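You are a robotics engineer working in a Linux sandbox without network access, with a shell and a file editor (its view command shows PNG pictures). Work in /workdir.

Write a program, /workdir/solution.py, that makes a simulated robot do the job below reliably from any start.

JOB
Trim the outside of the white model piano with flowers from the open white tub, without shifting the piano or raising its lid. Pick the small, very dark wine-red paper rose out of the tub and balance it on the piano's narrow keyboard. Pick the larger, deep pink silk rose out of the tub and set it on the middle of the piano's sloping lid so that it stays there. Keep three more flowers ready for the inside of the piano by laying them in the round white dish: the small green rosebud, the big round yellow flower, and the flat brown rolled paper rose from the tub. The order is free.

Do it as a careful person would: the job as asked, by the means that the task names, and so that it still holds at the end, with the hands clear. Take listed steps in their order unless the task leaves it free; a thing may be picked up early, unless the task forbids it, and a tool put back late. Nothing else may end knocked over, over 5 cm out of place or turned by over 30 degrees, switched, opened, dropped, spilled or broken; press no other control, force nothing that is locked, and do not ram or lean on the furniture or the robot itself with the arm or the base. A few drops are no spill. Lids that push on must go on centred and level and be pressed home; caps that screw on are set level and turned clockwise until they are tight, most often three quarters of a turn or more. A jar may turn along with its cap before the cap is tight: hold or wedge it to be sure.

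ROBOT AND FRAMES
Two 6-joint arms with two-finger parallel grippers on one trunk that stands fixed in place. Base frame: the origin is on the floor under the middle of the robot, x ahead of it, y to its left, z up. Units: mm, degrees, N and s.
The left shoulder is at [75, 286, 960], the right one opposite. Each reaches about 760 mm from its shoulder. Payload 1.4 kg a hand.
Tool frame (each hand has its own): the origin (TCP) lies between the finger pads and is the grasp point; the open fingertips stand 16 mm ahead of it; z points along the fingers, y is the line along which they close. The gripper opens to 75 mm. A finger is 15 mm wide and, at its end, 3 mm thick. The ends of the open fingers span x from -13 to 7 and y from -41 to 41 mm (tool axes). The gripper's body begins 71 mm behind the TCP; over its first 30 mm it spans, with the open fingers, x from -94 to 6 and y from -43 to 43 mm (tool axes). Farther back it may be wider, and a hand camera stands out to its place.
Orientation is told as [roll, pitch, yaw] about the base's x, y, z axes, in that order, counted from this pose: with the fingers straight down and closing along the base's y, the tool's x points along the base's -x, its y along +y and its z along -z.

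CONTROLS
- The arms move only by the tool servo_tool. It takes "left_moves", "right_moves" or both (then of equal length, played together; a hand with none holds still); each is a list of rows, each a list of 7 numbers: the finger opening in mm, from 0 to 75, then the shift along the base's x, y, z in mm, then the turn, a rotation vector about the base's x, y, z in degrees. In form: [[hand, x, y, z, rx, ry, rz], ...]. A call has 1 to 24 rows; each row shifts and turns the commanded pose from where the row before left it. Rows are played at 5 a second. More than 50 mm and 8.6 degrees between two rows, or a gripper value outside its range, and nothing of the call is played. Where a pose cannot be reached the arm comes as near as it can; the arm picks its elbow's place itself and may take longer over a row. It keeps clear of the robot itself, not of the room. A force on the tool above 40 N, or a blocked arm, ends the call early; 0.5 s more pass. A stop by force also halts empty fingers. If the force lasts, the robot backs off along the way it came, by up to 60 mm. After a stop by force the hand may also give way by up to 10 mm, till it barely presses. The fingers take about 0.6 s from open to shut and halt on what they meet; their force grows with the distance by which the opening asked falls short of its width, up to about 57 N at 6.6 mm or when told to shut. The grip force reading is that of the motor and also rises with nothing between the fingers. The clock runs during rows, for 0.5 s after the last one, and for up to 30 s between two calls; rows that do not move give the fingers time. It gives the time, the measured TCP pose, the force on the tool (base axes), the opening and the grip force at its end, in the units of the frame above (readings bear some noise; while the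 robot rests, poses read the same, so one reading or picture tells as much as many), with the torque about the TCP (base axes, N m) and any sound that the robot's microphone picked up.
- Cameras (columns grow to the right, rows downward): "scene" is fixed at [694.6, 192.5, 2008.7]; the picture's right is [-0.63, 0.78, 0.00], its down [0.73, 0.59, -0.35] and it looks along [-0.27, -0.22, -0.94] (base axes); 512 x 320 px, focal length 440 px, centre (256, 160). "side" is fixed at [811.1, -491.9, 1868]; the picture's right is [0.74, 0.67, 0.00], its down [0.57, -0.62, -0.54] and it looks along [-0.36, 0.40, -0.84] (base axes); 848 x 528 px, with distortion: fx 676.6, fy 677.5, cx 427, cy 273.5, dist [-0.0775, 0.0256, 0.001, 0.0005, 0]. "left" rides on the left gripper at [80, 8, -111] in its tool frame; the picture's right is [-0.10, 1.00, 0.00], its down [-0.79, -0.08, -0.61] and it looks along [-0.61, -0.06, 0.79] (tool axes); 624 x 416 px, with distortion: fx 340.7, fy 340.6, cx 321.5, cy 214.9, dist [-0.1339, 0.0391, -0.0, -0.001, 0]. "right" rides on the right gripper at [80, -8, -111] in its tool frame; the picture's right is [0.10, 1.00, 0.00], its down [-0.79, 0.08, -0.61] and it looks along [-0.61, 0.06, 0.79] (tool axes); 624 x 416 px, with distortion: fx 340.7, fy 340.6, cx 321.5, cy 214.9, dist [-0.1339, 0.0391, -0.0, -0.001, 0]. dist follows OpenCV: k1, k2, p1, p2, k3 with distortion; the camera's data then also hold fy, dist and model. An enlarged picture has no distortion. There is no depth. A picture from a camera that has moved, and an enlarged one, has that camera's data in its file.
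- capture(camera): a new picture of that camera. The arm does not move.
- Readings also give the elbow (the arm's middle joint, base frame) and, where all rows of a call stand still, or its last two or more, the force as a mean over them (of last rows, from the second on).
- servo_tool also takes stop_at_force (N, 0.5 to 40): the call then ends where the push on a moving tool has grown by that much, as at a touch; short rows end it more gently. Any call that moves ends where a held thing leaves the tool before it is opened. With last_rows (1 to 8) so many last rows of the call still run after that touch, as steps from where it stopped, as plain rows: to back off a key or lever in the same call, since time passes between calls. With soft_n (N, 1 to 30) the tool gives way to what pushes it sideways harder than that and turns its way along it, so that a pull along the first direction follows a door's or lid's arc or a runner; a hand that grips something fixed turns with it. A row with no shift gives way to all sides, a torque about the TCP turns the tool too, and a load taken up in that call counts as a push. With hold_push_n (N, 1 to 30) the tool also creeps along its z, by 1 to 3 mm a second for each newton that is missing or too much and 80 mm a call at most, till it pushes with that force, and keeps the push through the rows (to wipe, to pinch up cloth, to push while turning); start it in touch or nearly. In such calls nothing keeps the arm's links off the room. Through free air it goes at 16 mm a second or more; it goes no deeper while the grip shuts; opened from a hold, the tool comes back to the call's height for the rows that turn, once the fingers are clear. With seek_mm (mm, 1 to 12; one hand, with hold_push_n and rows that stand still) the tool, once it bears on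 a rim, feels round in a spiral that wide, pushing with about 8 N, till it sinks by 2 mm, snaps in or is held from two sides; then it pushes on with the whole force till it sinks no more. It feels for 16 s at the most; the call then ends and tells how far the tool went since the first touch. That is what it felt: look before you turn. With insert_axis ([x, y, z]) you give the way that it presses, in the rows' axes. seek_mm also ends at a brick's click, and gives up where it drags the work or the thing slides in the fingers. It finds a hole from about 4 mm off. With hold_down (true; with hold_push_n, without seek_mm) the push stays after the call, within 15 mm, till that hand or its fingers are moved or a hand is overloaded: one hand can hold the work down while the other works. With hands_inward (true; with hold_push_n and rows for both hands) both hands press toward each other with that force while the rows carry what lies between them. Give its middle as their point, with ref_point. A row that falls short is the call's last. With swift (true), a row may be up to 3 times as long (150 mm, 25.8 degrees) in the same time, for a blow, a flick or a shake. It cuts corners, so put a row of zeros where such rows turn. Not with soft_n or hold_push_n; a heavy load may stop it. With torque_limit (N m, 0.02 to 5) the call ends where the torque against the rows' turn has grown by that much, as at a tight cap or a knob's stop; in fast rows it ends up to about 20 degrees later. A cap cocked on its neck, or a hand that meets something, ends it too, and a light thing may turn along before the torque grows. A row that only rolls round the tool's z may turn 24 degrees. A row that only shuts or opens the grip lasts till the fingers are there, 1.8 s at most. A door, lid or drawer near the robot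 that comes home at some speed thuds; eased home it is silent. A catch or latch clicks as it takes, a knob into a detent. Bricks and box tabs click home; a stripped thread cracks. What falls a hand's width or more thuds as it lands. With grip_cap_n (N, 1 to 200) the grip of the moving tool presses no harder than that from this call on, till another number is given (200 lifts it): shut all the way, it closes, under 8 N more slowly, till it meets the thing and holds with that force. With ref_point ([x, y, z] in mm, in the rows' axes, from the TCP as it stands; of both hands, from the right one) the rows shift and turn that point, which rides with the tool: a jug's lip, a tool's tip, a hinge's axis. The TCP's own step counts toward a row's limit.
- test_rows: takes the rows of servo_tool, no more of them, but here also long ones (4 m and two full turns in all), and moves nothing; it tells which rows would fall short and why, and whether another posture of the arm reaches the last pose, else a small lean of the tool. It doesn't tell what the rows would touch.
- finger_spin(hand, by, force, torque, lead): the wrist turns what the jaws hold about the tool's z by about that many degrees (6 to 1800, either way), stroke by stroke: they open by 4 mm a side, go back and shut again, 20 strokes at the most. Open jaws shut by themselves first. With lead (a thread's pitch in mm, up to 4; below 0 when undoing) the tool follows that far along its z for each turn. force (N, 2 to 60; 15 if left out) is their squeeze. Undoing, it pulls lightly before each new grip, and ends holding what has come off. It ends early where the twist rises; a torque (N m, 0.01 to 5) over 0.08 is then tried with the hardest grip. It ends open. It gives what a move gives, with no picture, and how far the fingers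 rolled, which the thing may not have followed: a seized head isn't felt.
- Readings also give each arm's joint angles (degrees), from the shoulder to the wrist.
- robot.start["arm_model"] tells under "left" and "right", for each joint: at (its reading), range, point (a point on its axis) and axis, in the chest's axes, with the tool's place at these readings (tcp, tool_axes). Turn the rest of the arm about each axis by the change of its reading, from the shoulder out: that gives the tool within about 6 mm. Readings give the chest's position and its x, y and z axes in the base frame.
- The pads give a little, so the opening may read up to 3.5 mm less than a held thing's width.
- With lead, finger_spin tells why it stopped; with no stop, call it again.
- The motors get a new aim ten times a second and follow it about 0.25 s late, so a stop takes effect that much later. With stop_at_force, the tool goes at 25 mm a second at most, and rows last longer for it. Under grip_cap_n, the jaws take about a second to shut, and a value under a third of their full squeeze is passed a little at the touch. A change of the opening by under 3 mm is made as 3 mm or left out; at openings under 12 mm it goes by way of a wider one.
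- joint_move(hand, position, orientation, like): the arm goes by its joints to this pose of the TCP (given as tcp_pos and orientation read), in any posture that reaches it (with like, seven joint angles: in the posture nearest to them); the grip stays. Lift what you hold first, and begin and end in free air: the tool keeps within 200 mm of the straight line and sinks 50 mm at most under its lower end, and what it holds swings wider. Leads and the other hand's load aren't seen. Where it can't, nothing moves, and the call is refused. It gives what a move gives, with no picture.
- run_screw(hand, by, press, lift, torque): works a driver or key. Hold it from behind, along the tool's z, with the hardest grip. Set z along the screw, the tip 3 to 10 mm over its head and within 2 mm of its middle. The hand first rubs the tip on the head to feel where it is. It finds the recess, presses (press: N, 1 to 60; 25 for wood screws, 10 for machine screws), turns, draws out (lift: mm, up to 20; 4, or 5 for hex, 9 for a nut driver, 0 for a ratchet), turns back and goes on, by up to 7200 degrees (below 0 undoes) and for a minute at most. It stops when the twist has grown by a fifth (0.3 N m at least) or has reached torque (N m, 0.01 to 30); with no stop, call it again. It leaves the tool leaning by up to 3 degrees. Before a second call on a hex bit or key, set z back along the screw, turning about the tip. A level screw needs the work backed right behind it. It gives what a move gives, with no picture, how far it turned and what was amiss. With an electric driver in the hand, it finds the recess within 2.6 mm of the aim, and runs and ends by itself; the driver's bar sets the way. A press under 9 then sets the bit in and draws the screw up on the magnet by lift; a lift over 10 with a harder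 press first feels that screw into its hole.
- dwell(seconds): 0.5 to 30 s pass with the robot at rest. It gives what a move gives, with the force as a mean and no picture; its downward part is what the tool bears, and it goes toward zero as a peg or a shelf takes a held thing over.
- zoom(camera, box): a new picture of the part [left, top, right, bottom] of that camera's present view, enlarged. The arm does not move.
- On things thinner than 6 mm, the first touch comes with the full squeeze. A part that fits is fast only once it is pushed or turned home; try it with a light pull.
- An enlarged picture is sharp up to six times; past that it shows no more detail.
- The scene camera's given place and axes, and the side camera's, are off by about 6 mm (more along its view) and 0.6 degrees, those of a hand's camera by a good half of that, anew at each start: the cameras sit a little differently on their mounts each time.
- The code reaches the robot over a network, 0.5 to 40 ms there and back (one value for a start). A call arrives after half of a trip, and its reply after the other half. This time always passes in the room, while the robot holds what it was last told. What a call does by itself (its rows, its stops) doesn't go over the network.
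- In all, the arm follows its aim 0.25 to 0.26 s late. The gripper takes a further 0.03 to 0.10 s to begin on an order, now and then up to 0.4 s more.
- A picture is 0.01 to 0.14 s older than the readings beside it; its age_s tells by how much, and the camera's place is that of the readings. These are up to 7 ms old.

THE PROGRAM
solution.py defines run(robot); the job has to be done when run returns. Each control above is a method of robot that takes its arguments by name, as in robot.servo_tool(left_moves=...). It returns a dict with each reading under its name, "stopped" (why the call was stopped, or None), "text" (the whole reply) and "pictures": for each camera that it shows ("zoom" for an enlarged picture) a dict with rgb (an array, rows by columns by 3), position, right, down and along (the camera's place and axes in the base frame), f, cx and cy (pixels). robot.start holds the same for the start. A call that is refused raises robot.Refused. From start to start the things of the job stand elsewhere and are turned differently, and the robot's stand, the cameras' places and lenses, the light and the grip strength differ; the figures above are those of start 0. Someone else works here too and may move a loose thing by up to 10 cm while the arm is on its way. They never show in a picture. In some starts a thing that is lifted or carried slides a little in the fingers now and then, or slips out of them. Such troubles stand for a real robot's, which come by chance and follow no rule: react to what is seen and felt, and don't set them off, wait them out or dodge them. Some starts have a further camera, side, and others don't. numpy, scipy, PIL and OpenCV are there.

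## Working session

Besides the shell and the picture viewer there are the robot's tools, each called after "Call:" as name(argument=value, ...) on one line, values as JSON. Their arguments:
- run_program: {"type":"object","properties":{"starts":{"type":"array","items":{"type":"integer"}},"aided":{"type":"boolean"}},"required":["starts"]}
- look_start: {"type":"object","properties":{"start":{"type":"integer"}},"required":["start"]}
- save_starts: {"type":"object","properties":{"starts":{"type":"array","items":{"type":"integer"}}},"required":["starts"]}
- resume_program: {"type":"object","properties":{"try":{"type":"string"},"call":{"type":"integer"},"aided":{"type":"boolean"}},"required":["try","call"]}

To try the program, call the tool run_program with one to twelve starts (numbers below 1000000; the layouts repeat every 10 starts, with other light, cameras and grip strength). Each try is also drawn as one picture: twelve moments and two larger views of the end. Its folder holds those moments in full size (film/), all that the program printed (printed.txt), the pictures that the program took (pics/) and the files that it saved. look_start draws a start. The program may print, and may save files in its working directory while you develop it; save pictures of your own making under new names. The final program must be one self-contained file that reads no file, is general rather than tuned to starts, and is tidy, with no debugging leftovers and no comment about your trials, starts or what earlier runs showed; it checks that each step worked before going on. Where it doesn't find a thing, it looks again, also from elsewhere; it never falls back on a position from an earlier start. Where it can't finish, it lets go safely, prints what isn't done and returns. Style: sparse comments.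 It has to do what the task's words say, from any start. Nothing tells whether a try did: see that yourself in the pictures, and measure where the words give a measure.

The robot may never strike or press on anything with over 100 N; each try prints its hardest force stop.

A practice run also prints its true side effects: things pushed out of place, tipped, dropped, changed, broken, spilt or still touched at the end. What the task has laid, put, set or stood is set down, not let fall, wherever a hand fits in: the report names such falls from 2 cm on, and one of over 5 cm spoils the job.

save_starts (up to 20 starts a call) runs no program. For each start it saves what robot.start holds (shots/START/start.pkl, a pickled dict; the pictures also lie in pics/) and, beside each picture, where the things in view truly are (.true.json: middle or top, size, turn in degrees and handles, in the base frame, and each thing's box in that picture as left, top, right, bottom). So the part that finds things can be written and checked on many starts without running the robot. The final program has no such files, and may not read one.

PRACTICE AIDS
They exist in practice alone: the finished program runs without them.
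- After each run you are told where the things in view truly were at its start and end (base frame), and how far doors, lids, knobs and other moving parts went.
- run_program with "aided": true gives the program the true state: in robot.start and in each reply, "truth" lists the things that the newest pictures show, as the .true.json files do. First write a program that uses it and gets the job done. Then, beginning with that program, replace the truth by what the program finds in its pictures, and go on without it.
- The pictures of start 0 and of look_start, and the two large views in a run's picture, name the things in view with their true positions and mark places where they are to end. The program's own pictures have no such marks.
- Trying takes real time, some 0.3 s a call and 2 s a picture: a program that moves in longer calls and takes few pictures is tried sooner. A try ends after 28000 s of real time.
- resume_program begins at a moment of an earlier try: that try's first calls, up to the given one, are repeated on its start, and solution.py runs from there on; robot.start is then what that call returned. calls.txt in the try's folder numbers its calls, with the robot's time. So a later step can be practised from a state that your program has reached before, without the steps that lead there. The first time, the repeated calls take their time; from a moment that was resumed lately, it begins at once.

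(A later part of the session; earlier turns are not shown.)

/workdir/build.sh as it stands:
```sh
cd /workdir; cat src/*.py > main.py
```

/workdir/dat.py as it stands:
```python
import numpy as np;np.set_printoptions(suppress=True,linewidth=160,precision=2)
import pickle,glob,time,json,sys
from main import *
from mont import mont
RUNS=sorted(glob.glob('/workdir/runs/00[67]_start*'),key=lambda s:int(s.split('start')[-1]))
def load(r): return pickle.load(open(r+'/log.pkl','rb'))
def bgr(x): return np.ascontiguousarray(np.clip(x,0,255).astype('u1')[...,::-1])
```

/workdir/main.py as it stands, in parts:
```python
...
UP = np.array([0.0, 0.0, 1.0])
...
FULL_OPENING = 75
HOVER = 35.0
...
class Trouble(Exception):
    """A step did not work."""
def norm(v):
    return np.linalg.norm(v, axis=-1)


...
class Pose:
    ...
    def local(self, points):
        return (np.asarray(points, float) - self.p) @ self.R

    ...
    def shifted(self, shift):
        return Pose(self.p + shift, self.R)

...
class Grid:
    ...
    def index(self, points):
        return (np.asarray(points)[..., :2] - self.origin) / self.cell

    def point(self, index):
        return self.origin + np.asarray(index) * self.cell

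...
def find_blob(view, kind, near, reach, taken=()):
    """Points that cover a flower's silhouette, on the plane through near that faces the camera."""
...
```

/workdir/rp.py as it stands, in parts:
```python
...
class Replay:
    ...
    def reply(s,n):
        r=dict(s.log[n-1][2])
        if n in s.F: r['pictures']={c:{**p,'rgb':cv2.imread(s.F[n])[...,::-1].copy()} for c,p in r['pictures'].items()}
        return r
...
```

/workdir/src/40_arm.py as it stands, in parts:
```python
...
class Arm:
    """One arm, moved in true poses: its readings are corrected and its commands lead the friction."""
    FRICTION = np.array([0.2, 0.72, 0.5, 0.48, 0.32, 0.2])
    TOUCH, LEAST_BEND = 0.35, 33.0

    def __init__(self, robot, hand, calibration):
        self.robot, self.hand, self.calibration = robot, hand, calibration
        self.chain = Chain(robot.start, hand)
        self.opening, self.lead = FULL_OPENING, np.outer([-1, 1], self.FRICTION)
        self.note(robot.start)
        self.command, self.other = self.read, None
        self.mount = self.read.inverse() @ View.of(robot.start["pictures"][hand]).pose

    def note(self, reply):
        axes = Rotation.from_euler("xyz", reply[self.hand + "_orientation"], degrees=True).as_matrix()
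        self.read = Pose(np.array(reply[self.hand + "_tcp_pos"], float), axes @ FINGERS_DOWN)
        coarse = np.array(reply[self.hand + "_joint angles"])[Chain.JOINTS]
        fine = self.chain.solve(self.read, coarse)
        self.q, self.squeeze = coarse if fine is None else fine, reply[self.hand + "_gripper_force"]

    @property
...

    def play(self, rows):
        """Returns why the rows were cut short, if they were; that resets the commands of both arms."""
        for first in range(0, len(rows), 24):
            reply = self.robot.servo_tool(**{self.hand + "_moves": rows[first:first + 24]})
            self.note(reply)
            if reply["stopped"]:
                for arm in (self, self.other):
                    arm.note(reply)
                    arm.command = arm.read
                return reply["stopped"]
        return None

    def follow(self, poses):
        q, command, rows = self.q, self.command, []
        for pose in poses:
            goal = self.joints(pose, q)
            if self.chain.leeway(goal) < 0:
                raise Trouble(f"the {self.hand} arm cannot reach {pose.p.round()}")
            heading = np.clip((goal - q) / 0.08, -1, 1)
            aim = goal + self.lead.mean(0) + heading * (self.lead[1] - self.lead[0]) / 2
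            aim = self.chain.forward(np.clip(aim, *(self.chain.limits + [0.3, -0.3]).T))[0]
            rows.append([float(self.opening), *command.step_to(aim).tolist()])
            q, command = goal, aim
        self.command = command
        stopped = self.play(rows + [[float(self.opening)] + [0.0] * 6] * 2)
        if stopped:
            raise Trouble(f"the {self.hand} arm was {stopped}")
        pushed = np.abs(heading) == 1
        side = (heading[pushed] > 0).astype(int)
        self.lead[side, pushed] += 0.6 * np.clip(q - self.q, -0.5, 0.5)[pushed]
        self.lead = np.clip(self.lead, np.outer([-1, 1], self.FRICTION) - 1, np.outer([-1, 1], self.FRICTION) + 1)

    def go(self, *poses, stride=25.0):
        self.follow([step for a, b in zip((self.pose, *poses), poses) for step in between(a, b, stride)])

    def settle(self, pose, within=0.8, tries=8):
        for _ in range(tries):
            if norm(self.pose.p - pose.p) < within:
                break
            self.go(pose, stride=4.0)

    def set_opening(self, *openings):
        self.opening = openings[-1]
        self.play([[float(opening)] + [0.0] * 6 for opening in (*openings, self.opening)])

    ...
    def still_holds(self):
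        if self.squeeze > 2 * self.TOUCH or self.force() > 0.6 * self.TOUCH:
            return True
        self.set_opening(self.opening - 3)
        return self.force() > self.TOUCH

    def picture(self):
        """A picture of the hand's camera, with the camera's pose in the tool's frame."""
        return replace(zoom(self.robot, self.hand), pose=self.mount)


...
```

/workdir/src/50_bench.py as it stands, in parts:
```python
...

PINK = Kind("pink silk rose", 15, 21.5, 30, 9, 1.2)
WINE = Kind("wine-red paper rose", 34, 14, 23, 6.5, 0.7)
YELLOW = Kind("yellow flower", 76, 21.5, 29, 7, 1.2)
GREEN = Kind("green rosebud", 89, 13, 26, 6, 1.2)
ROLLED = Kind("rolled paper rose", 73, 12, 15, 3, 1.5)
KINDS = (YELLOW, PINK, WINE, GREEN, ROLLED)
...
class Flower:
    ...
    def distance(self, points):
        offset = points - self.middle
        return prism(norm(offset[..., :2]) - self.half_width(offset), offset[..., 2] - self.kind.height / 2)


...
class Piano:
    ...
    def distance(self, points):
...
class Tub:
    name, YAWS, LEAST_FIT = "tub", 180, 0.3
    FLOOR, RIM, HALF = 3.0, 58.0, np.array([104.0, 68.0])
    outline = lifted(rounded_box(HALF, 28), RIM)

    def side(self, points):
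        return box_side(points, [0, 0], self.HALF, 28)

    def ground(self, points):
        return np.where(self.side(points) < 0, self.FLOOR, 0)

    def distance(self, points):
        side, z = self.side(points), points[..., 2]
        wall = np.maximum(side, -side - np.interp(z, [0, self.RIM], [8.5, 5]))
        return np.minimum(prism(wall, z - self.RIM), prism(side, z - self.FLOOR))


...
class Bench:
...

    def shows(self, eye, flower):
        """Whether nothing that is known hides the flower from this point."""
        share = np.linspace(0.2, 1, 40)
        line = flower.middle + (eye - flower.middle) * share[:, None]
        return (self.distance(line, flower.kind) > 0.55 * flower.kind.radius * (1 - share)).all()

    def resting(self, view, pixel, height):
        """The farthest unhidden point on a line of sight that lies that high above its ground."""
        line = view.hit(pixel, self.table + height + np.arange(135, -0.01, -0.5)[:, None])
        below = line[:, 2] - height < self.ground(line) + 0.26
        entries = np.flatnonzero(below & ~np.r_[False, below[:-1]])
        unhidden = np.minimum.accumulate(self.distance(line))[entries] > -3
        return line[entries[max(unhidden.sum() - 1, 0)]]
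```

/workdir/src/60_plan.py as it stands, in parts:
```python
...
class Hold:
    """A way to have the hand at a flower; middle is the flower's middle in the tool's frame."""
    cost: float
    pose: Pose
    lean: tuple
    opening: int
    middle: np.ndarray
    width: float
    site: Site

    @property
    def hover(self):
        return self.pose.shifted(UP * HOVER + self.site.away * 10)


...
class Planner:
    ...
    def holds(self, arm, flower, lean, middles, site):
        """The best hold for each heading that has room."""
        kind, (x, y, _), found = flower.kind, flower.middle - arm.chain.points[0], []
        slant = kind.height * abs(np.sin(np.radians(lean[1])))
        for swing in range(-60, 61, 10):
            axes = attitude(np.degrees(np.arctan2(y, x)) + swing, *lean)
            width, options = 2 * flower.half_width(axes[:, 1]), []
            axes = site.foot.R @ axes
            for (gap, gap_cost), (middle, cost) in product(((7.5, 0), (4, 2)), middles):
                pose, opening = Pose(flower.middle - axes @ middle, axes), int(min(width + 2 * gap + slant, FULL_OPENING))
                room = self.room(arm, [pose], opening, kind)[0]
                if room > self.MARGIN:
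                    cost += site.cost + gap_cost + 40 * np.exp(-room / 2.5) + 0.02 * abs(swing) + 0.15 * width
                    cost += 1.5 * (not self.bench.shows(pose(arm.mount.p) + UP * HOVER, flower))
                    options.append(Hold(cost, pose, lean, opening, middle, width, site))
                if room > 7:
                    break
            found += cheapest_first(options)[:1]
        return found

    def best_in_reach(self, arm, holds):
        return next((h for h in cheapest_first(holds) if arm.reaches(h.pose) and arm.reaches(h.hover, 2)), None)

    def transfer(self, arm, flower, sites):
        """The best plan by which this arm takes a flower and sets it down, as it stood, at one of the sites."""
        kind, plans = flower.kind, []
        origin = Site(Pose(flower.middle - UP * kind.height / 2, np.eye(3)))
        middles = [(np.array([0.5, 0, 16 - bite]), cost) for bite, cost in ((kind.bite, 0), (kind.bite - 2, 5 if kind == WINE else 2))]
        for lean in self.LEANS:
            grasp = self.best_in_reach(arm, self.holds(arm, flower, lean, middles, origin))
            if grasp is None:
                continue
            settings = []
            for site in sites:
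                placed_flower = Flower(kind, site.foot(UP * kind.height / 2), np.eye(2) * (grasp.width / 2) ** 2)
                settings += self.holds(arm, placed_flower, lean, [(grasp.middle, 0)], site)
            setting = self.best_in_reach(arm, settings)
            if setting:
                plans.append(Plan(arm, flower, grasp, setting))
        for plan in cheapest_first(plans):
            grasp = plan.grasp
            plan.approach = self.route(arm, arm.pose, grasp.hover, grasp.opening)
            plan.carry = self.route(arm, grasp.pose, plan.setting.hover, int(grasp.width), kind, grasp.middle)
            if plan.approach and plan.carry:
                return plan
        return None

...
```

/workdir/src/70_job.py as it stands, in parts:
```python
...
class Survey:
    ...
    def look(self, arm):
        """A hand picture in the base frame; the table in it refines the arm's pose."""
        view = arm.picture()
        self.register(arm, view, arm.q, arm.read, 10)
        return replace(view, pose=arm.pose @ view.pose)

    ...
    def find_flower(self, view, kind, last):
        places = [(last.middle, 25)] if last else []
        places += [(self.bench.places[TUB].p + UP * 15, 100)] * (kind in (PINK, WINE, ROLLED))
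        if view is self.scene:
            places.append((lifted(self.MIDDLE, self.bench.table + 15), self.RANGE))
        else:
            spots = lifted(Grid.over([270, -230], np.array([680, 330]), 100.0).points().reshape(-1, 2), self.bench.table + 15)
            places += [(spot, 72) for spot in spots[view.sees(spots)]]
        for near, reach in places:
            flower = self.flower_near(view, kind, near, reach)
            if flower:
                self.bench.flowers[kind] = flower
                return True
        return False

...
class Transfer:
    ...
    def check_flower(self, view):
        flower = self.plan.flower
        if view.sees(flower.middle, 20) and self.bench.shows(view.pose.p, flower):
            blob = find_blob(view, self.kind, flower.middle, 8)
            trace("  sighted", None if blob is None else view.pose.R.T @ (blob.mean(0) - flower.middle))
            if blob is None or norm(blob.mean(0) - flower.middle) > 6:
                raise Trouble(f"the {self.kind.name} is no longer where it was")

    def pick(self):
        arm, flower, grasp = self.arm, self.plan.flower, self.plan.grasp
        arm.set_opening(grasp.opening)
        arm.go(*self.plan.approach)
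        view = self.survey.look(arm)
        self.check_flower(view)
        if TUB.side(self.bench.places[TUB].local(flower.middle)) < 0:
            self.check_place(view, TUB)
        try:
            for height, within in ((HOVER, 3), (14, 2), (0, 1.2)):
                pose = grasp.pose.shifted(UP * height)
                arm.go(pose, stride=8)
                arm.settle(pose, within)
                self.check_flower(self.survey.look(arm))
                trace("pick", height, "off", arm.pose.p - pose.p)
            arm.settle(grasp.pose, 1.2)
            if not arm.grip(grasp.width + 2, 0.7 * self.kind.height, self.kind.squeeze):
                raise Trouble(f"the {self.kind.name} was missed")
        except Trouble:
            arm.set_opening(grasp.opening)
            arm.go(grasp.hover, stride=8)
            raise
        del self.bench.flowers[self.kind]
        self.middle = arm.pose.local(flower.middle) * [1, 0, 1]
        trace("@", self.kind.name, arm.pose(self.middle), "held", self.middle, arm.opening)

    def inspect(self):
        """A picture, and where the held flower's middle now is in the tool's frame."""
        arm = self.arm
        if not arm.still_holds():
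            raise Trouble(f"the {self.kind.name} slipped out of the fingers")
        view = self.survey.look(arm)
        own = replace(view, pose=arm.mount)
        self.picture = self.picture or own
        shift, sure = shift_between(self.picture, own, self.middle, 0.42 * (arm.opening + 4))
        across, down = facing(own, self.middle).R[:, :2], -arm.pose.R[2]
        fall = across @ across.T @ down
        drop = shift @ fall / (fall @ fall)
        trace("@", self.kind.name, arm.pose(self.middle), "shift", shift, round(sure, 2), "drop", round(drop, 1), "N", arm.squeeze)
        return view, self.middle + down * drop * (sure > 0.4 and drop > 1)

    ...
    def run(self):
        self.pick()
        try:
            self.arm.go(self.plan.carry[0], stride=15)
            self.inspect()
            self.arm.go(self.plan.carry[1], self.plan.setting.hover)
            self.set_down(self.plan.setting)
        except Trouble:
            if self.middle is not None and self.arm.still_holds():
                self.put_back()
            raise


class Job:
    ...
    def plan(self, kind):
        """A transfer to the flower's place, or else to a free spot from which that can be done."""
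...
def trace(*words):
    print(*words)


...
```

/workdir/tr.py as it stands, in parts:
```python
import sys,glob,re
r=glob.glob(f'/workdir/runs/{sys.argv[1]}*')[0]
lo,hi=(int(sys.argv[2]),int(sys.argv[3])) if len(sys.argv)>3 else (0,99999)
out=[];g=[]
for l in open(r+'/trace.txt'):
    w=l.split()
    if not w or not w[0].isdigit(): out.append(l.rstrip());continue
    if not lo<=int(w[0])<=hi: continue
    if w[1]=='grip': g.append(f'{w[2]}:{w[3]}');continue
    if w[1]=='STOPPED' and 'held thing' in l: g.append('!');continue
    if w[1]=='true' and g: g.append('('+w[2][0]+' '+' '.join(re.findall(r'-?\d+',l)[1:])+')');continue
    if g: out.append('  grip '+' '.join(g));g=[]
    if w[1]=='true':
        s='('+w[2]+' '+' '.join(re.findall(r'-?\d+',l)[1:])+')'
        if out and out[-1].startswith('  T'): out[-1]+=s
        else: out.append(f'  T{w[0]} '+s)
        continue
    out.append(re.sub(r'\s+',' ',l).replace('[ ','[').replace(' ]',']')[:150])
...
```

View /workdir/v/b.png

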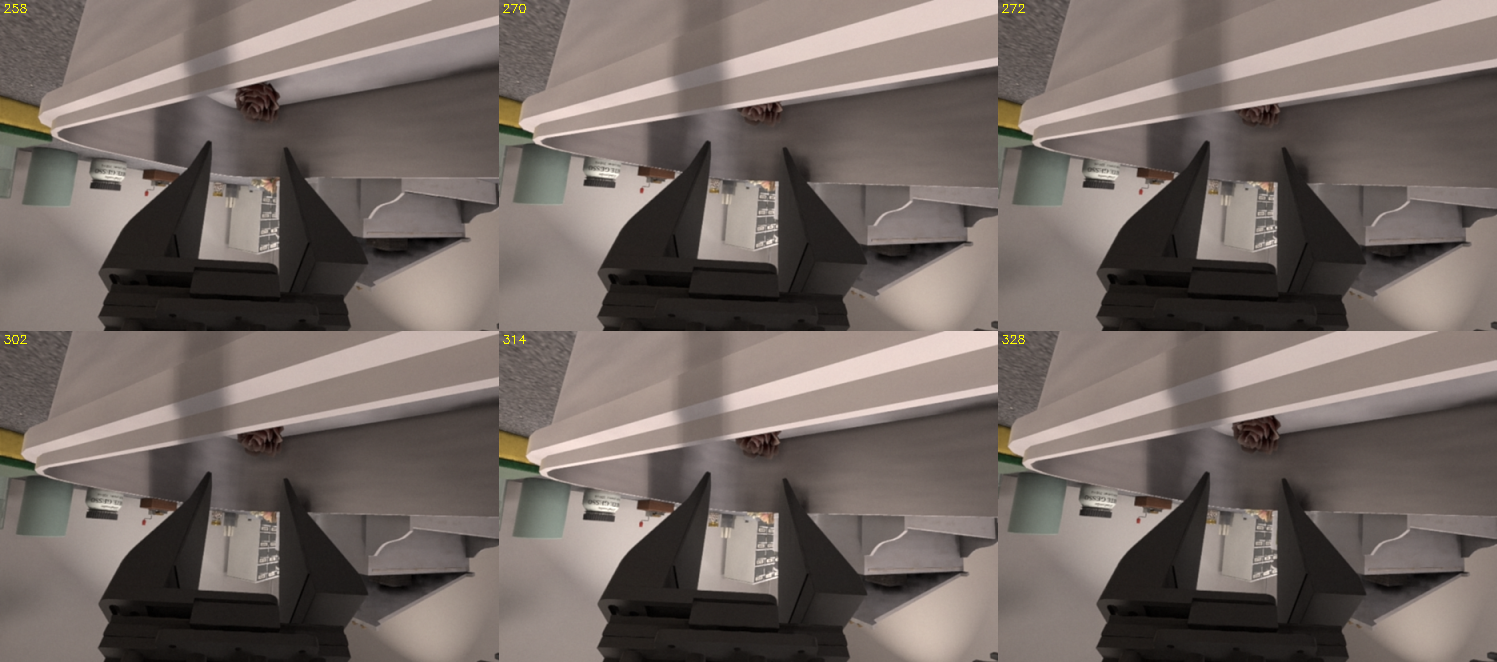

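View /workdir/v/a.png

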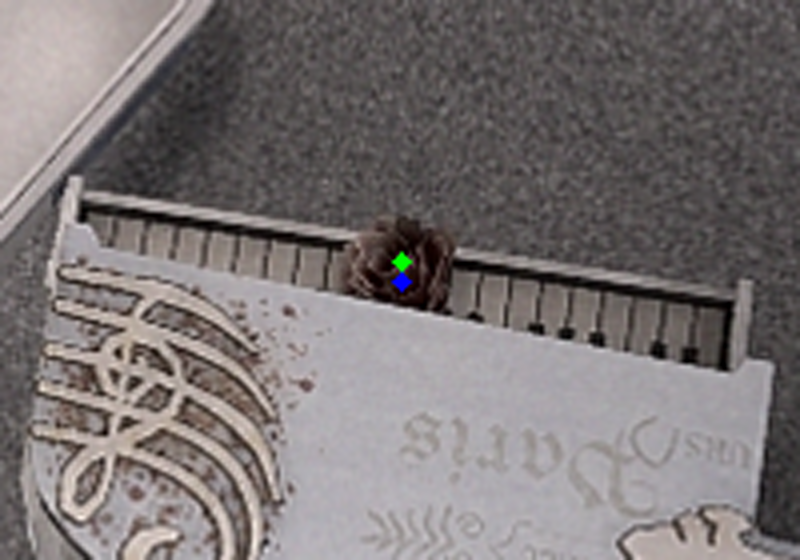

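```bash
cd /workdir && python - <<'E'
import re
def sub(f,a,b,n=1):
    s=open(f).read();assert s.count(a)>=1,(f,a);open(f,'w').write(s.replace(a,b) if n==0 else s.replace(a,b,n))
f='src/40_arm.py'
sub(f,"    TOUCH, LEAST_BEND = 0.35, 33.0\n","    LEAST_BEND, LEAST_WIDTH, NO_CAP = 33.0, 10, 200\n")
sub(f,"self.opening, self.lead = FULL_OPENING, np.outer","self.asked, self.lead = float(FULL_OPENING), np.outer")
sub(f,"""        self.q, self.squeeze = coarse if fine is None else fine, reply[self.hand + "_gripper_force"]
""","""        self.q = coarse if fine is None else fine
        self.opening, self.squeeze = round(reply[self.hand + "_opening"]), reply[self.hand + "_gripper_force"]
""")
sub(f,"def play(self, rows):","def play(self, rows, **options):")
sub(f,"""rows[first:first + 24]})""","""rows[first:first + 24]}, **options)""")
sub(f,"rows.append([float(self.opening), *command","rows.append([self.asked, *command")
sub(f,"rows + [[float(self.opening)] + [0.0] * 6] * 2","rows + [[self.asked] + [0.0] * 6] * 2")
s=open(f).read()
a=s.index("    def set_opening(");b=s.index("    def picture(")
s=s[:a]+'''    def move_fingers(self, *openings, **options):
        self.asked = float(openings[-1])
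        self.play([[float(opening)] + [0.0] * 6 for opening in openings], **options)

    def set_opening(self, opening):
        self.move_fingers(opening, grip_cap_n=self.NO_CAP)

    def grip(self, force):
        """Shuts the fingers with a capped force, and tells whether they hold something."""
        for _ in range(6):
            before = self.opening
            self.move_fingers(0, 0, 0, grip_cap_n=force)
            if self.opening == before:
                break
        trace("grip", self.opening, self.squeeze)
        return self.holding

    @property
    def holding(self):
        return self.asked == 0 and self.opening > self.LEAST_WIDTH

    def release(self, opening):
        self.move_fingers(*range(self.opening + 3, max(opening, self.opening + 3) + 1, 3))

'''+s[b:]
open(f,'w').write(s)

f='src/50_bench.py'
sub(f,'15, 21.5, 30, 9, 1.2)','15, 21.5, 30, 9, 1.5)')
sub(f,'34, 14, 23, 6.5, 0.7)','34, 14, 23, 6.5, 1.0)')
sub(f,'76, 21.5, 29, 7, 1.2)','76, 21.5, 29, 7, 1.5)')
sub(f,'89, 13, 26, 6, 1.2)','89, 13, 26, 6, 1.5)')
sub(f,'73, 12, 15, 3, 1.5)','73, 12, 15, 3, 2.0)')
sub(f,'name, YAWS, LEAST_FIT = "tub", 180, 0.3','name, YAWS = "tub", 180')
s=open(f).read()
a=s.index("    def shows(");b=s.index("    def resting(")
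s=s[:a]+'''    def shows(self, eye, flower):
        """Whether nothing that is known hides any part of the flower from this point."""
        radius, length = flower.kind.radius, norm(eye - flower.middle)
        share = np.arange(2.5 * radius, min(length, 220), 4.0) / length
        line = flower.middle + (eye - flower.middle) * share[:, None]
        return (self.distance(line, flower.kind) > radius * (1 - share) + 5).all()

'''+s[b:]
open(f,'w').write(s)

f='src/60_plan.py'
sub(f,"""    site: Site

    @property
    def hover(self):
        return self.pose.shifted(UP * HOVER + self.site.away * 10)""","""    site: Site
    rise: float = HOVER

    @property
    def hover(self):
        return self.pose.shifted(UP * self.rise + self.site.away * 10)""")
sub(f,"""                    cost += 1.5 * (not self.bench.shows(pose(arm.mount.p) + UP * HOVER, flower))
""","")
sub(f,"""    def best_in_reach(self, arm, holds):""","""    def in_sight(self, arm, flower, hold):
        \"\"\"The hold, begun from high enough for the hand's camera to see the whole flower.\"\"\"
        eye = hold.pose(arm.mount.p)
        rise = next((z for z in np.arange(HOVER, 100, 6) if self.bench.shows(eye + UP * z, flower)), 100)
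        return replace(hold, rise=rise, cost=hold.cost + 0.04 * (rise - HOVER))

    def best_in_reach(self, arm, holds):""")
sub(f,"""            grasp = self.best_in_reach(arm, self.holds(arm, flower, lean, middles, origin))
""","""            grasps = [self.in_sight(arm, flower, hold) for hold in self.holds(arm, flower, lean, middles, origin)]
            grasp = self.best_in_reach(arm, grasps)
""")

f='src/70_job.py'
sub(f,"""        places = [(last.middle, 25)] if last else []
""","""        if last and not self.bench.shows(view.pose.p, last) and find_blob(view, kind, last.middle, 8) is not None:
            self.bench.flowers[kind] = last
            return True
        places = [(last.middle, 25)] if last else []
""")
s=open(f).read()
a=s.index("    def pick(");b=s.index("        view = self.survey.look(arm)\n        own")
s=s[:a]+'''    def pick(self):
        arm, flower, grasp = self.arm, self.plan.flower, self.plan.grasp
        arm.set_opening(grasp.opening)
        arm.go(*self.plan.approach)
        self.check_flower(self.survey.look(arm))
        try:
            for height, within in ((grasp.rise, 3), (14, 2), (0, 1.2)):
                pose = grasp.pose.shifted(UP * height)
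                arm.go(pose, stride=8)
                arm.settle(pose, within)
                self.check_flower(self.survey.look(arm))
                trace("pick", height, "off", arm.pose.p - pose.p)
            arm.settle(grasp.pose, 1.2)
            if not arm.grip(self.kind.squeeze):
                raise Trouble(f"the {self.kind.name} was missed")
        except Trouble:
            arm.set_opening(grasp.opening)
            arm.go(grasp.hover, stride=8)
            raise
        del self.bench.flowers[self.kind]
        self.middle = arm.pose.local(flower.middle) * [1, 0, 1]
        trace("@", self.kind.name, arm.pose(self.middle), "held", self.middle, arm.opening)

    def inspect(self):
        """A picture, and where the held flower's middle now is in the tool's frame."""
        arm = self.arm
        if not arm.holding:
            raise Trouble(f"the {self.kind.name} slipped out of the fingers")
'''+s[b:]
s=s.replace("self.middle is not None and self.arm.still_holds()","self.middle is not None and self.arm.holding")
s=s.replace('"N", arm.squeeze)','"N", arm.squeeze, arm.opening)')
open(f,'w').write(s)
E
sed -i "s/if w\[1\]=='grip': g.append(f'{w\[2\]}:{w\[3\]}');continue/if w[1]=='grip': out.append(f'{w[0]} GRIP {w[2]}:{w[3]}');continue/; /held thing/d" tr.py
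sh build.sh && cat t11.py && python t11.py w 0 1 2 3 4 5 6 7 8
```

```text
from dat import *
import main
main.trace=lambda *w:None
D=pickle.load(open('cal9.pkl','rb'))
class R: pass
def mkjob(i):
    z,S,H,T=D[i];r=R();r.start=load(RUNS[i])[0];J=Job(r);J.bench.table=z;s=J.survey;s.scene=S
    for h,a in J.arms.items(): a.read=s.PARK[h];a.q=a.chain.solve(a.read)
    s.find_all();return J
yw=lambda P:round(float(np.degrees(np.arctan2(-P.R[0,1],P.R[1,1]))))
def show(J,p,t):
    a,g,s,k=p.arm,p.grasp,p.setting,p.flower.kind
    print(k.name[:6],a.hand,g.lean,'yaw',yw(g.pose),yw(s.pose),'open',g.opening,s.opening,'bite',16-g.middle[2],'room',J.planner.room(a,[g.pose],g.opening,k),J.planner.room(a,[s.pose],s.opening,k),'vis',int(J.bench.shows(g.hover(a.mount.p),p.flower)),s.site.foot.p.round(),'elb',a.joints(g.pose)[2].round(),'z',p.approach[1].p[2].round(),p.carry[0].p[2].round(),round(time.time()-t,1))
K=dict(p=PINK,w=WINE,r=ROLLED,g=GREEN,y=YELLOW)
if __name__=='__main__':
  for i in map(int,sys.argv[2:]):
    J=mkjob(i);print('--',i,J.bench.places[TUB].p,[[J.arms[h].reaches(p) for p in P] for h,P in Survey.OVERLOOKS.items()] if i==0 else '')
    for k in [K[c] for c in sys.argv[1]]:
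      for _ in range(2):
        t=time.time();p=J.plan(k);show(J,p,t)
        J.bench.flowers[k]=replace(J.bench.flowers[k],middle=p.setting.site.foot(UP*k.height/2))
        if p.setting.site.thing: break
-- 0 [ 539.23 -101.9   760.59] [[np.True_, np.True_, np.True_], [np.True_, np.True_, np.True_]]
wine-r right (45, 0) yaw 53 29 open 44 44 bite 6.5 room [6.66] [6.66] vis 1 [489.  45. 822.] elb 79.0 z 829.0 931.0 4.1
-- 1 [ 476.22 -105.61  758.3 ] 
wine-r right (45, 0) yaw 55 33 open 44 44 bite 6.5 room [6.66] [6.66] vis 1 [427.  41. 819.] elb 100.0 z 827.0 928.0 4.3
-- 2 [ 527.58 -100.99  761.62] 
wine-r right (45, 0) yaw 53 30 open 44 44 bite 6.5 room [6.66] [6.66] vis 1 [478.  46. 823.] elb 83.0 z 824.0 932.0 4.1
-- 3 [532.88 -53.03 760.95] 
wine-r right (45, 0) yaw 57 33 open 45 45 bite 6.5 room [6.66] [6.66] vis 1 [484.  93. 822.] elb 73.0 z 836.0 931.0 4.0
-- 4 [ 532.42 -142.13  760.7 ] 
wine-r right (45, 0) yaw 59 36 open 44 44 bite 6.5 room [6.66] [6.66] vis 1 [480.   4. 822.] elb 81.0 z 835.0 931.0 4.1
-- 5 [ 526.26 -101.21  760.47] 
wine-r right (45, 0) yaw 53 30 open 43 43 bite 6.5 room [6.66] [6.66] vis 1 [477.  46. 821.] elb 83.0 z 829.0 930.0 4.0
-- 6 [524.45 -96.94 759.5 ] 
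wine-r right (45, 0) yaw 54 30 open 44 44 bite 6.5 room [6.66] [6.66] vis 1 [474.  50. 821.] elb 84.0 z 822.0 930.0 4.4
-- 7 [535.91 -49.33 758.2 ] 
wine-r right (45, 0) yaw 58 33 open 44 44 bite 6.5 room [6.66] [6.66] vis 1 [486.  97. 819.] elb 71.0 z 827.0 928.0 3.9
-- 8 [ 519.   -101.77  760.57] 
wine-r right (45, 0) yaw 54 30 open 44 44 bite 6.5 room [6.66] [6.66] vis 1 [470.  46. 822.] elb 86.0 z 823.0 931.0 4.1
```

```bash
cd /workdir && python - <<'E'
def sub(f,a,b):
    s=open(f).read();assert s.count(a)>=1,(f,a);open(f,'w').write(s.replace(a,b,1))
sub('src/60_plan.py',"""        rise = next((z for z in np.arange(HOVER, 100, 6) if self.bench.shows(eye + UP * z, flower)), 100)
        return replace(hold, rise=rise, cost=hold.cost + 0.04 * (rise - HOVER))
""","""        for rise in np.arange(HOVER, 90, 6):
            if self.bench.shows(eye + UP * rise, flower):
                return replace(hold, rise=rise, cost=hold.cost + 0.04 * (rise - HOVER))
        return replace(hold, cost=hold.cost + 3)
""")
sub('t11.py',"'vis',int(","'rise',g.rise,'vis',int(")
E
sh build.sh; python t11.py prgyw 0 1 3 4 | cut -c1-150
```

```text
-- 0 [ 539.23 -101.9   760.59] [[np.True_, np.True_, np.True_], [np.True_, np.True_, np.True_]]
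pink s left (35, 0) yaw -21 -18 open 57 57 bite 9.0 room [7.85] [8.28] rise 41.0 vis 1 [596. 130. 874.] elb 47.0 z 861.0 941.0 4.9
rolled right (25, -6) yaw -5 62 open 33 40 bite 1.0 room [6.22] [5.53] rise 35.0 vis 1 [ 330. -177.  769.] elb 51.0 z 841.0 861.0 4.2
green  right (15, 0) yaw 44 -29 open 41 41 bite 6.0 room [9.65] [7.21] rise 35.0 vis 1 [ 318. -147.  769.] elb 86.0 z 818.0 811.0 4.7
yellow right (0, 0) yaw 56 17 open 56 56 bite 7.0 room [11.5] [7.35] rise 35.0 vis 1 [ 354. -150.  771.] elb 50.0 z 819.0 841.0 6.0
wine-r right (45, 0) yaw 53 29 open 44 44 bite 6.5 room [6.66] [6.66] rise 47.0 vis 1 [489.  45. 822.] elb 79.0 z 829.0 931.0 4.7
-- 1 [ 476.22 -105.61  758.3 ] 
pink s left (25, 0) yaw -46 -20 open 56 56 bite 9.0 room [8.31] [8.4] rise 35.0 vis 1 [534. 127. 871.] elb 52.0 z 878.0 938.0 5.7
rolled right (0, -6) yaw 79 77 open 40 40 bite 3.0 room [6.11] [5.74] rise 71.0 vis 1 [ 274. -137.  766.] elb 55.0 z 853.0 858.0 3.4
green  right (10, 0) yaw 49 -15 open 41 41 bite 6.0 room [10.05] [6.85] rise 35.0 vis 1 [ 253. -110.  766.] elb 101.0 z 816.0 818.0 4.0
yellow right (5, 0) yaw 60 41 open 56 56 bite 7.0 room [11.] [7.57] rise 35.0 vis 1 [ 289. -104.  769.] elb 54.0 z 817.0 828.0 4.6
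wine-r right (45, 0) yaw 55 33 open 44 44 bite 6.5 room [6.66] [6.66] rise 47.0 vis 1 [427.  41. 819.] elb 100.0 z 827.0 928.0 4.5
-- 3 [532.88 -53.03 760.95] 
pink s left (25, 0) yaw -38 -23 open 57 57 bite 9.0 room [8.31] [8.4] rise 35.0 vis 1 [591. 179. 874.] elb 47.0 z 861.0 941.0 4.8
rolled right (30, -6) yaw -11 71 open 40 40 bite 1.0 room [5.56] [5.52] rise 35.0 vis 1 [ 322. -122.  769.] elb 49.0 z 841.0 861.0 3.7
green  right (10, 0) yaw 48 -20 open 42 42 bite 6.0 room [10.05] [6.15] rise 35.0 vis 1 [304. -95. 769.] elb 62.0 z 819.0 821.0 4.0
yellow right (15, 0) yaw 56 37 open 58 58 bite 7.0 room [10.19] [6.91] rise 35.0 vis 1 [340. -92. 770.] elb 93.0 z 819.0 831.0 4.0
wine-r right (45, 0) yaw 57 33 open 45 45 bite 6.5 room [6.66] [6.66] rise 53.0 vis 1 [484.  93. 822.] elb 73.0 z 836.0 931.0 3.8
-- 4 [ 532.42 -142.13  760.7 ] 
pink s left (45, 0) yaw -14 -22 open 51 58 bite 9.0 room [7.86] [8.49] rise 71.0 vis 1 [585.  92. 874.] elb 50.0 z 861.0 941.0 5.6
rolled right (20, -6) yaw -8 64 open 33 40 bite 1.0 room [6.6] [5.5] rise 35.0 vis 1 [ 316. -174.  769.] elb 47.0 z 841.0 861.0 3.6
green  right (15, 0) yaw 37 -27 open 40 40 bite 6.0 room [9.65] [7.7] rise 35.0 vis 1 [ 301. -144.  769.] elb 99.0 z 818.0 821.0 4.2
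yellow right (0, 0) yaw 54 19 open 57 57 bite 7.0 room [11.5] [7.25] rise 35.0 vis 1 [ 337. -147.  771.] elb 73.0 z 819.0 841.0 4.0
wine-r right (45, 0) yaw 59 36 open 44 44 bite 6.5 room [6.66] [6.66] rise 53.0 vis 1 [480.   4. 822.] elb 81.0 z 835.0 931.0 4.3
```

Call:
run_program(starts=[0,1,12,14], aided=true)

```text
start 0: the program ran to its end; ended at 305 s after 230 calls; force stops 0; side effects: none; picture: runs/054_start0/film.png
truly, at the start (base frame, mm): wine-red paper rose middle [584.0, -74.0, 775.0], turned -90.0 degrees; piano keyboard top [483.0, 47.0, 821.0], turned -60.0 degrees; pink silk rose middle [510.0, -100.0, 778.0], turned -90.0 degrees; piano lid top top [592.0, 135.0, 873.0], turned -60.0 degrees; green rosebud middle [377.0, 18.0, 773.0], turned -36.0 degrees; trinket dish middle [329.0, -153.0, 772.0], turned -173.0 degrees; yellow ranunculus middle [309.0, 85.0, 775.0], turned -179.0 degrees; rolled paper rose middle [584.0, -127.0, 771.0], turned -90.0 degrees; tall support block middle [520.0, 68.0, 853.0], turned -60.0 degrees; flower tub middle [530.0, -100.0, 789.0], turned -90.0 degrees; black tub lid middle [380.0, 260.0, 762.0], turned -90.0 degrees; piano lid middle [564.0, 113.0, 873.0], turned to 11.9 degrees (shut 12.0, open 96.0); model piano middle [570.0, 100.0, 808.0], turned -60.0 degrees; tall support block middle [625.0, 129.0, 853.0], turned -60.0 degrees
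truly, at the end (base frame, mm): wine-red paper rose middle [482.0, 44.0, 834.0], turned -116.0 degrees; piano keyboard top [483.0, 47.0, 821.0], turned -60.0 degrees; pink silk rose middle [585.0, 136.0, 887.0], turned -89.0 degrees; piano lid top top [592.0, 135.0, 873.0], turned -60.0 degrees; green rosebud middle [311.0, -144.0, 781.0], turned -110.0 degrees; trinket dish middle [329.0, -153.0, 772.0], turned -173.0 degrees; yellow ranunculus middle [347.0, -153.0, 783.0], turned 132.0 degrees; rolled paper rose middle [321.0, -176.0, 776.0], turned -23.0 degrees; wooden plaque middle [350.0, 600.0, 766.0], turned -90.0 degrees; black tub lid middle [380.0, 260.0, 762.0], turned -90.0 degrees; wooden craft stick middle [350.0, 700.0, 761.0], turned -90.0 degrees; sanding block middle [350.0, 800.0, 776.0], turned -90.0 degrees
truly, parts that move: piano lid turns from 12 (shut) to 96 (open) degrees: 11.9 at the start, 11.9 to 11.9 on the way, 11.9 at the end
all five flowers are in place

start 1: the program crashed; ended at 119 s after 77 calls; force stops 0; side effects: trim flower was dropped, not set down; pink silk rose was let fall 6 cm into its place; picture: runs/054_start1/film.png
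truly, at the start (base frame, mm): wine-red paper rose middle [534.0, -74.0, 775.0], turned -90.0 degrees; piano keyboard top [433.0, 47.0, 821.0], turned -60.0 degrees; pink silk rose middle [460.0, -100.0, 778.0], turned -90.0 degrees; piano lid top top [542.0, 135.0, 873.0], turned -60.0 degrees; green rosebud middle [316.0, -2.0, 773.0], turned 45.0 degrees; trinket dish middle [280.0, -111.0, 772.0], turned -118.0 degrees; yellow ranunculus middle [304.0, 116.0, 775.0], turned 32.0 degrees; rolled paper rose middle [534.0, -127.0, 771.0], turned -90.0 degrees; tall support block middle [470.0, 68.0, 853.0], turned -60.0 degrees; flower tub middle [480.0, -100.0, 789.0], turned -90.0 degrees; piano lid middle [514.0, 113.0, 873.0], turned to 11.9 degrees (shut 12.0, open 96.0); black tub lid middle [330.0, 260.0, 762.0], turned -90.0 degrees; model piano middle [520.0, 100.0, 808.0], turned -60.0 degrees; tall support block middle [575.0, 129.0, 853.0], turned -60.0 degrees
truly, at the end (base frame, mm): wine-red paper rose middle [534.0, -74.0, 775.0], turned -90.0 degrees; piano keyboard top [433.0, 47.0, 821.0], turned -60.0 degrees; pink silk rose middle [526.0, 247.0, 779.0], turned -126.0 degrees; piano lid top top [542.0, 135.0, 873.0], turned -60.0 degrees; green rosebud middle [316.0, -2.0, 773.0], turned 45.0 degrees; trinket dish middle [280.0, -111.0, 772.0], turned -118.0 degrees; yellow ranunculus middle [304.0, 116.0, 775.0], turned 32.0 degrees; rolled paper rose middle [534.0, -127.0, 771.0], turned -90.0 degrees; flower tub middle [480.0, -100.0, 789.0], turned -90.0 degrees; tall support block middle [470.0, 68.0, 853.0], turned -60.0 degrees; model piano middle [520.0, 100.0, 808.0], turned -60.0 degrees; piano lid middle [514.0, 113.0, 873.0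], turned to 11.9 degrees (shut 12.0, open 96.0); tall support block middle [575.0, 129.0, 853.0], turned -60.0 degrees; large wooden heart middle [709.0, 90.0, 761.0], turned -85.0 degrees; art brush middle [770.0, -56.0, 765.0], turned 0.0 degrees; art brush middle [770.0, -28.0, 765.0], turned 0.0 degrees
truly, parts that move: piano lid turns from 12 (shut) to 96 (open) degrees: 11.9 at the start, 11.9 to 11.9 on the way, 11.9 at the end
ollow
    raise Trouble(f"the {self.hand} arm was {stopped}")
main.Trouble: the left arm was stopped in row 13 (left hand): the held thing left the tool; the commanded pose is now the measured one

During handling of the above exception, another exception occurred:

Traceback (most recent call last):
  File "/workdir/main.py", line 1241, in put_back
    self.set_down(grasp)
    ~~~~~~~~~~~~~^^^^^^^
  File "/workdir/main.py", line 1214, in set_down
    view, middle = self.inspect()
                   ~~~~~~~~~~~~^^
  File "/workdir/main.py", line 1199, in inspect
    raise Trouble(f"the {self.kind.name} slipped out of the fingers")
main.Trouble: the pink silk rose slipped out of the fingers

During handling of the above exception, another exception occurred:

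Traceback (most recent call last):
  File "/workdir/harness.py", line 40, in run
    try: main.run(spy)
         ~~~~~~~~^^^^^
  File "/workdir/main.py", line 1340, in run
    job.run()
    ~~~~~~~^^
  File "/workdir/main.py", line 1327, in run
    Transfer(self.survey, self.plan(kind)).run()
    ~~~~~~~~~~~~~~~~~~~~~~~~~~~~~~~~~~~~~~~~~~^^
  File "/workdir/main.py", line 1257, in run
    self.put_back()
    ~~~~~~~~~~~~~^^
  File "/workdir/main.py", line 1245, in put_back
    arm.go(arm.pose.shifted(UP * (self.bench.ground(spot) + self.kind.height / 2 + 3 - spot[2])), stride=5)
                                  ~~~~~~~~~~~~~~~~~^^^^^^
  File "/workdir/main.py", line 657, in ground
    heights = [thing.ground(pose.local(points)) for thing, pose in self.places.items()]
               ~~~~~~~~~~~~^^^^^^^^^^^^^^^^^^^^
  File "/workdir/main.py", line 601, in ground
    return np.where(self.lid_side(points) < 0, self.lid_height(points), keys)
                    ~~~~~~~~~~~~~^^^^^^^^
  File "/workdir/main.py", line 597, in lid_side
    return sample(self.side, self.grid.index(points)[..., ::-1])
  File "/workdir/main.py", line 162, in sample
    return map_coordinates(image, [uv[..., 1], uv[..., 0]], order=1, mode="nearest")
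RuntimeError: input and output rank must be > 0

start 12: the program ran to its end; ended at 294 s after 215 calls; force stops 0; side effects: green rosebud was let fall 3 cm into its place; picture: runs/054_start12/film.png
truly, at the start (base frame, mm): wine-red paper rose middle [584.0, -74.0, 775.0], turned -90.0 degrees; piano keyboard top [483.0, 47.0, 821.0], turned -60.0 degrees; pink silk rose middle [510.0, -100.0, 778.0], turned -90.0 degrees; piano lid top top [592.0, 135.0, 873.0], turned -60.0 degrees; green rosebud middle [385.0, -13.0, 773.0], turned 98.0 degrees; trinket dish middle [334.0, -121.0, 772.0], turned -123.0 degrees; yellow ranunculus middle [355.0, 51.0, 775.0], turned 101.0 degrees; rolled paper rose middle [584.0, -127.0, 771.0], turned -90.0 degrees; tall support block middle [520.0, 68.0, 853.0], turned -60.0 degrees; flower tub middle [530.0, -100.0, 789.0], turned -90.0 degrees; black tub lid middle [380.0, 260.0, 762.0], turned -90.0 degrees; piano lid middle [564.0, 113.0, 873.0], turned to 11.9 degrees (shut 12.0, open 96.0); model piano middle [570.0, 100.0, 808.0], turned -60.0 degrees; tall support block middle [625.0, 129.0, 853.0], turned -60.0 degrees
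truly, at the end (base frame, mm): wine-red paper rose middle [584.0, -74.0, 775.0], turned -90.0 degrees; piano keyboard top [483.0, 47.0, 821.0], turned -60.0 degrees; pink silk rose middle [587.0, 131.0, 888.0], turned -67.0 degrees; piano lid top top [592.0, 135.0, 873.0], turned -60.0 degrees; green rosebud middle [327.0, -119.0, 783.0], turned 105.0 degrees; trinket dish middle [334.0, -121.0, 772.0], turned -123.0 degrees; yellow ranunculus middle [355.0, 51.0, 775.0], turned 101.0 degrees; rolled paper rose middle [328.0, -144.0, 776.0], turned -17.0 degrees; wooden plaque middle [350.0, 600.0, 766.0], turned -90.0 degrees; black tub lid middle [380.0, 260.0, 762.0], turned -90.0 degrees; wooden craft stick middle [350.0, 700.0, 761.0], turned -90.0 degrees; sanding block middle [350.0, 800.0, 776.0], turned -90.0 degrees; low spacer block middle [613.0, 451.0, 768.0], turned -97.0 degrees
truly, parts that move: piano lid turns from 12 (shut) to 96 (open) degrees: 11.9 at the start, 11.9 to 11.9 on the way, 11.9 at the end
the green rosebud is no longer where it was; looking again
stopped: row 1 steps farther than a row can; nothing moved
not in place: yellow flower, wine-red paper rose

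start 14: the program ran to its end; ended at 319 s after 232 calls; force stops 0; side effects: none; picture: runs/054_start14/film.png
truly, at the start (base frame, mm): wine-red paper rose middle [584.0, -74.0, 775.0], turned -90.0 degrees; piano keyboard top [483.0, 47.0, 821.0], turned -60.0 degrees; pink silk rose middle [510.0, -100.0, 778.0], turned -90.0 degrees; piano lid top top [592.0, 135.0, 873.0], turned -60.0 degrees; green rosebud middle [384.0, 1.0, 773.0], turned -168.0 degrees; trinket dish middle [359.0, -110.0, 772.0], turned 179.0 degrees; yellow ranunculus middle [387.0, 122.0, 775.0], turned 103.0 degrees; rolled paper rose middle [584.0, -127.0, 771.0], turned -90.0 degrees; tall support block middle [520.0, 68.0, 853.0], turned -60.0 degrees; black tub lid middle [380.0, 260.0, 762.0], turned -90.0 degrees; piano lid middle [564.0, 113.0, 873.0], turned to 11.9 degrees (shut 12.0, open 96.0); model piano middle [570.0, 100.0, 808.0], turned -60.0 degrees; flower tub middle [530.0, -100.0, 789.0], turned -90.0 degrees; tall support block middle [625.0, 129.0, 853.0], turned -60.0 degrees; glass mixing mat middle [613.0, 318.0, 762.0], turned -90.0 degrees
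truly, at the end (base frame, mm): wine-red paper rose middle [480.0, 46.0, 834.0], turned -113.0 degrees; piano keyboard top [483.0, 47.0, 821.0], turned -60.0 degrees; pink silk rose middle [584.0, 135.0, 887.0], turned -95.0 degrees; piano lid top top [592.0, 135.0, 873.0], turned -60.0 degrees; green rosebud middle [341.0, -104.0, 781.0], turned 125.0 degrees; trinket dish middle [359.0, -110.0, 772.0], turned 179.0 degrees; yellow ranunculus middle [376.0, -105.0, 783.0], turned 122.0 degrees; rolled paper rose middle [356.0, -131.0, 776.0], turned -17.0 degrees; wooden plaque middle [350.0, 600.0, 766.0], turned -90.0 degrees; black tub lid middle [380.0, 260.0, 762.0], turned -90.0 degrees; low spacer block middle [613.0, 451.0, 768.0], turned -97.0 degrees
truly, parts that move: piano lid turns from 12 (shut) to 96 (open) degrees: 11.9 at the start, 11.9 to 11.9 on the way, 11.9 at the end
all five flowers are in place
```

```bash
cd /workdir && python tr.py 054_start1/ 40 100 | cut -c1-200 | grep -v "^  File\|^    \|^Trace\|^$\|^During"; python - <<'E'
import pickle
start,log=pickle.load(open('runs/054_start1/log.pkl','rb'))
for n in range(58,78):
    name,k,r=log[n-1]
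    if name=='servo_tool':
        h='left' if 'left_moves' in k else 'right'
        rows=k[h+'_moves']
        print(n,len(rows),rows[0][0],r['clock'],r[h+'_opening'],r[h+'_gripper_force'],r[h+'_tcp_pos'],r.get('heard'),(r['stopped'] or '')[:60])
E
python tr.py 054_start12 110 230 | cut -c1-200
```

```text
58 3 56.0 88.6 56.0 0.5 [458.5, -98.8, 782.6] None 
59 4 56.0 89.9 56.0 0.1 [457.0, -100.4, 782.4] None 
60 4 56.0 91.3 56.0 0.1 [460.2, -100.9, 788.9] None 
61 3 56.0 92.4 56.0 0.0 [456.9, -100.4, 782.7] None 
63 4 56.0 93.9 56.0 0.0 [461.0, -100.8, 787.7] None 
64 3 56.0 95.0 56.0 0.1 [456.2, -99.4, 783.3] None 
65 4 56.0 96.3 56.0 0.1 [461.0, -101.3, 788.8] None 
66 3 56.0 97.4 56.0 0.0 [459.5, -102.0, 786.7] None 
67 3 56.0 98.5 56.0 0.0 [458.5, -98.6, 784.5] None 
68 3 56.0 99.7 56.0 0.1 [457.2, -99.8, 785.1] None 
69 3 56.0 100.8 56.0 0.1 [459.2, -99.6, 784.7] None 
70 3 56.0 101.9 56.0 0.1 [458.3, -100.3, 784.6] None 
71 3 0.0 104.1 40.0 4.5 [458.5, -101.2, 785.1] None 
72 3 0.0 105.3 39.4 2.0 [459.0, -100.7, 784.9] None 
73 3 0.0 106.4 39.4 1.6 [459.0, -100.7, 784.9] None 
74 13 0.0 109.5 39.4 1.7 [461.1, -100.3, 940.5] None 
76 14 0.0 114.0 12.1 0.1 [534.6, 135.4, 925.6] thud stopped in row 13 (left hand): the held thing left the tool;
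77 18 0.0 118.9 0.0 0.0 [459.2, -100.7, 823.2] None 
110 GRIP 24:5.6
110 @ rolled true-est [5.9 2.8 -2.1] tilt 0 held [0.2 0. 14.8] 24 
  T111 (rolled 582 -128 842 -90 5)
112 @ rolled true-est [5.8 3.1 -2.8] tilt 5 shift [0. 0. 0.] 1.0 drop 0.0 N 5.0 24 
  T113 (rolled 330 -146 812 -17 1)
114 @ rolled true-est [7.6 -0.8 -2.1] tilt 1 shift [0. 0. 0.] 0.75 drop 0.0 N 5.4 24 
114 check dish 0.68 1.0 [0. 0.2 0.] 
  T115 (rolled 328 -145 790 -17 1)
115 place 15 off [-1.5 -0.6 -0.6] 
116 @ rolled true-est [7.4 -0.8 -2.1] tilt 1 shift [0. 0. 0.] 0.72 drop 0.0 N 4.9 24 
  T117 (rolled 327 -144 780 -17 1)(rolled 328 -144 781 -17 0)
118 place 5 off [-0.7 0.1 0.3] 
119 @ rolled true-est [7. -1.3 -1.9] tilt 0 shift [0. 0. 0.] 0.69 drop 0.0 N 4.6 24 
  T120 (rolled 328 -144 776 -17 0)(rolled 335 -140 780 -17 1)(rolled 328 -144 776 -17 0)
122 place 0.8 off [-1.3 -0.2 -0.4] 
135 PLAN green rosebud right (10, 0) 41 bite 6.0 4.7 11.3 [304.2 -116.1 770.5] 
  T137 (green 444 11 773 97 0)
138 sighted None 
138 PRINT the green rosebud is no longer where it was; looking again 
149 PLAN green rosebud right (35, 0) 40 bite 6.0 5.6 10.2 [304.2 -116.1 770.5] 
153 sighted [-0.5 -1.6 -0.6] 
155 sighted [-0.6 -1.6 -0.5] 
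155 pick 35.0 off [-0.6 1.7 0.7] 
157 sighted [-0.5 -1.5 -0.2] 
157 pick 14 off [-1. 1.4 -0.] 
161 sighted [-0.4 -1.5 -0.1] 
161 pick 0 off [-0.7 1.1 -0.8] 
  T167 (green 443 12 773 99 0)
168 GRIP 20:2.6
168 @ green true-est [6.7 0.6 -2.5] tilt 0 held [0.4 -0. 10.6] 20 
  T169 (green 443 12 810 99 0)
170 @ green true-est [6. 1.1 -2.5] tilt 0 shift [0. 0. 0.] 1.0 drop 0.0 N 2.6 20 
  T171 (green 313 -113 815 76 1)
172 @ green true-est [6.6 2.1 -2.8] tilt 1 shift [-0.3 0.4 -0.2] 0.85 drop -0.4 N 2.2 20 
172 check dish 0.78 0.92 [-0.1 0.2 0.] 
  T173 (green 312 -114 812 76 1)(green 309 -116 811 76 1)(green 309 -117 812 76 2)(green 308 -118 813 76 2)(green 307 -119 813 76 2)(green 307 -119 812 76 2)(green 307 -119 813 76 2)
181 place 15 off [-3.3 -4.8 16.4] 
182 @ green true-est [6.3 1.7 -2.2] tilt 2 shift [-0.3 0. -0.2] 0.83 drop -0.4 N 2.6 20 
  T183 (green 306 -120 813 76 2)(green 305 -122 813 76 3)(green 305 -121 813 76 3)(green 305 -121 812 76 3)(green 304 -122 812 77 3)(green 305 -122 812 77 3)(green 305 -121 812 77 3)(green 305 -121 81
191 place 5 off [-4.6 -7.2 27.4] 
192 @ green true-est [6.4 1.7 -2.8] tilt 2 shift [0. 0. 0.] 0.84 drop 0.0 N 2.6 20 
  T193 (green 305 -123 811 77 3)(green 305 -123 812 76 3)(green 304 -124 812 76 3)
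196 place 0.8 off [-7. -8.6 30.4] 
  T197 (green 327 -119 783 105 99)
209 PLAN yellow flower right (0, 0) 58 bite 7.0 7.5 21.4 [349.2 -113.1 777.2] 
213 PRINT stopped: row 1 steps farther than a row can; nothing moved 
213 PRINT not in place: yellow flower, wine-red paper rose 
213 real 301 cpu 46 Traceback (most recent call last):
  File "/workdir/tr.py", line 5, in <module>
    for l in open(r+'/trace.txt'):
             ~~~~^^^^^^^^^^^^^^^^
FileNotFoundError: [Errno 2] No such file or directory: '/workdir/runs/054_start1/film/trace.txt'
```

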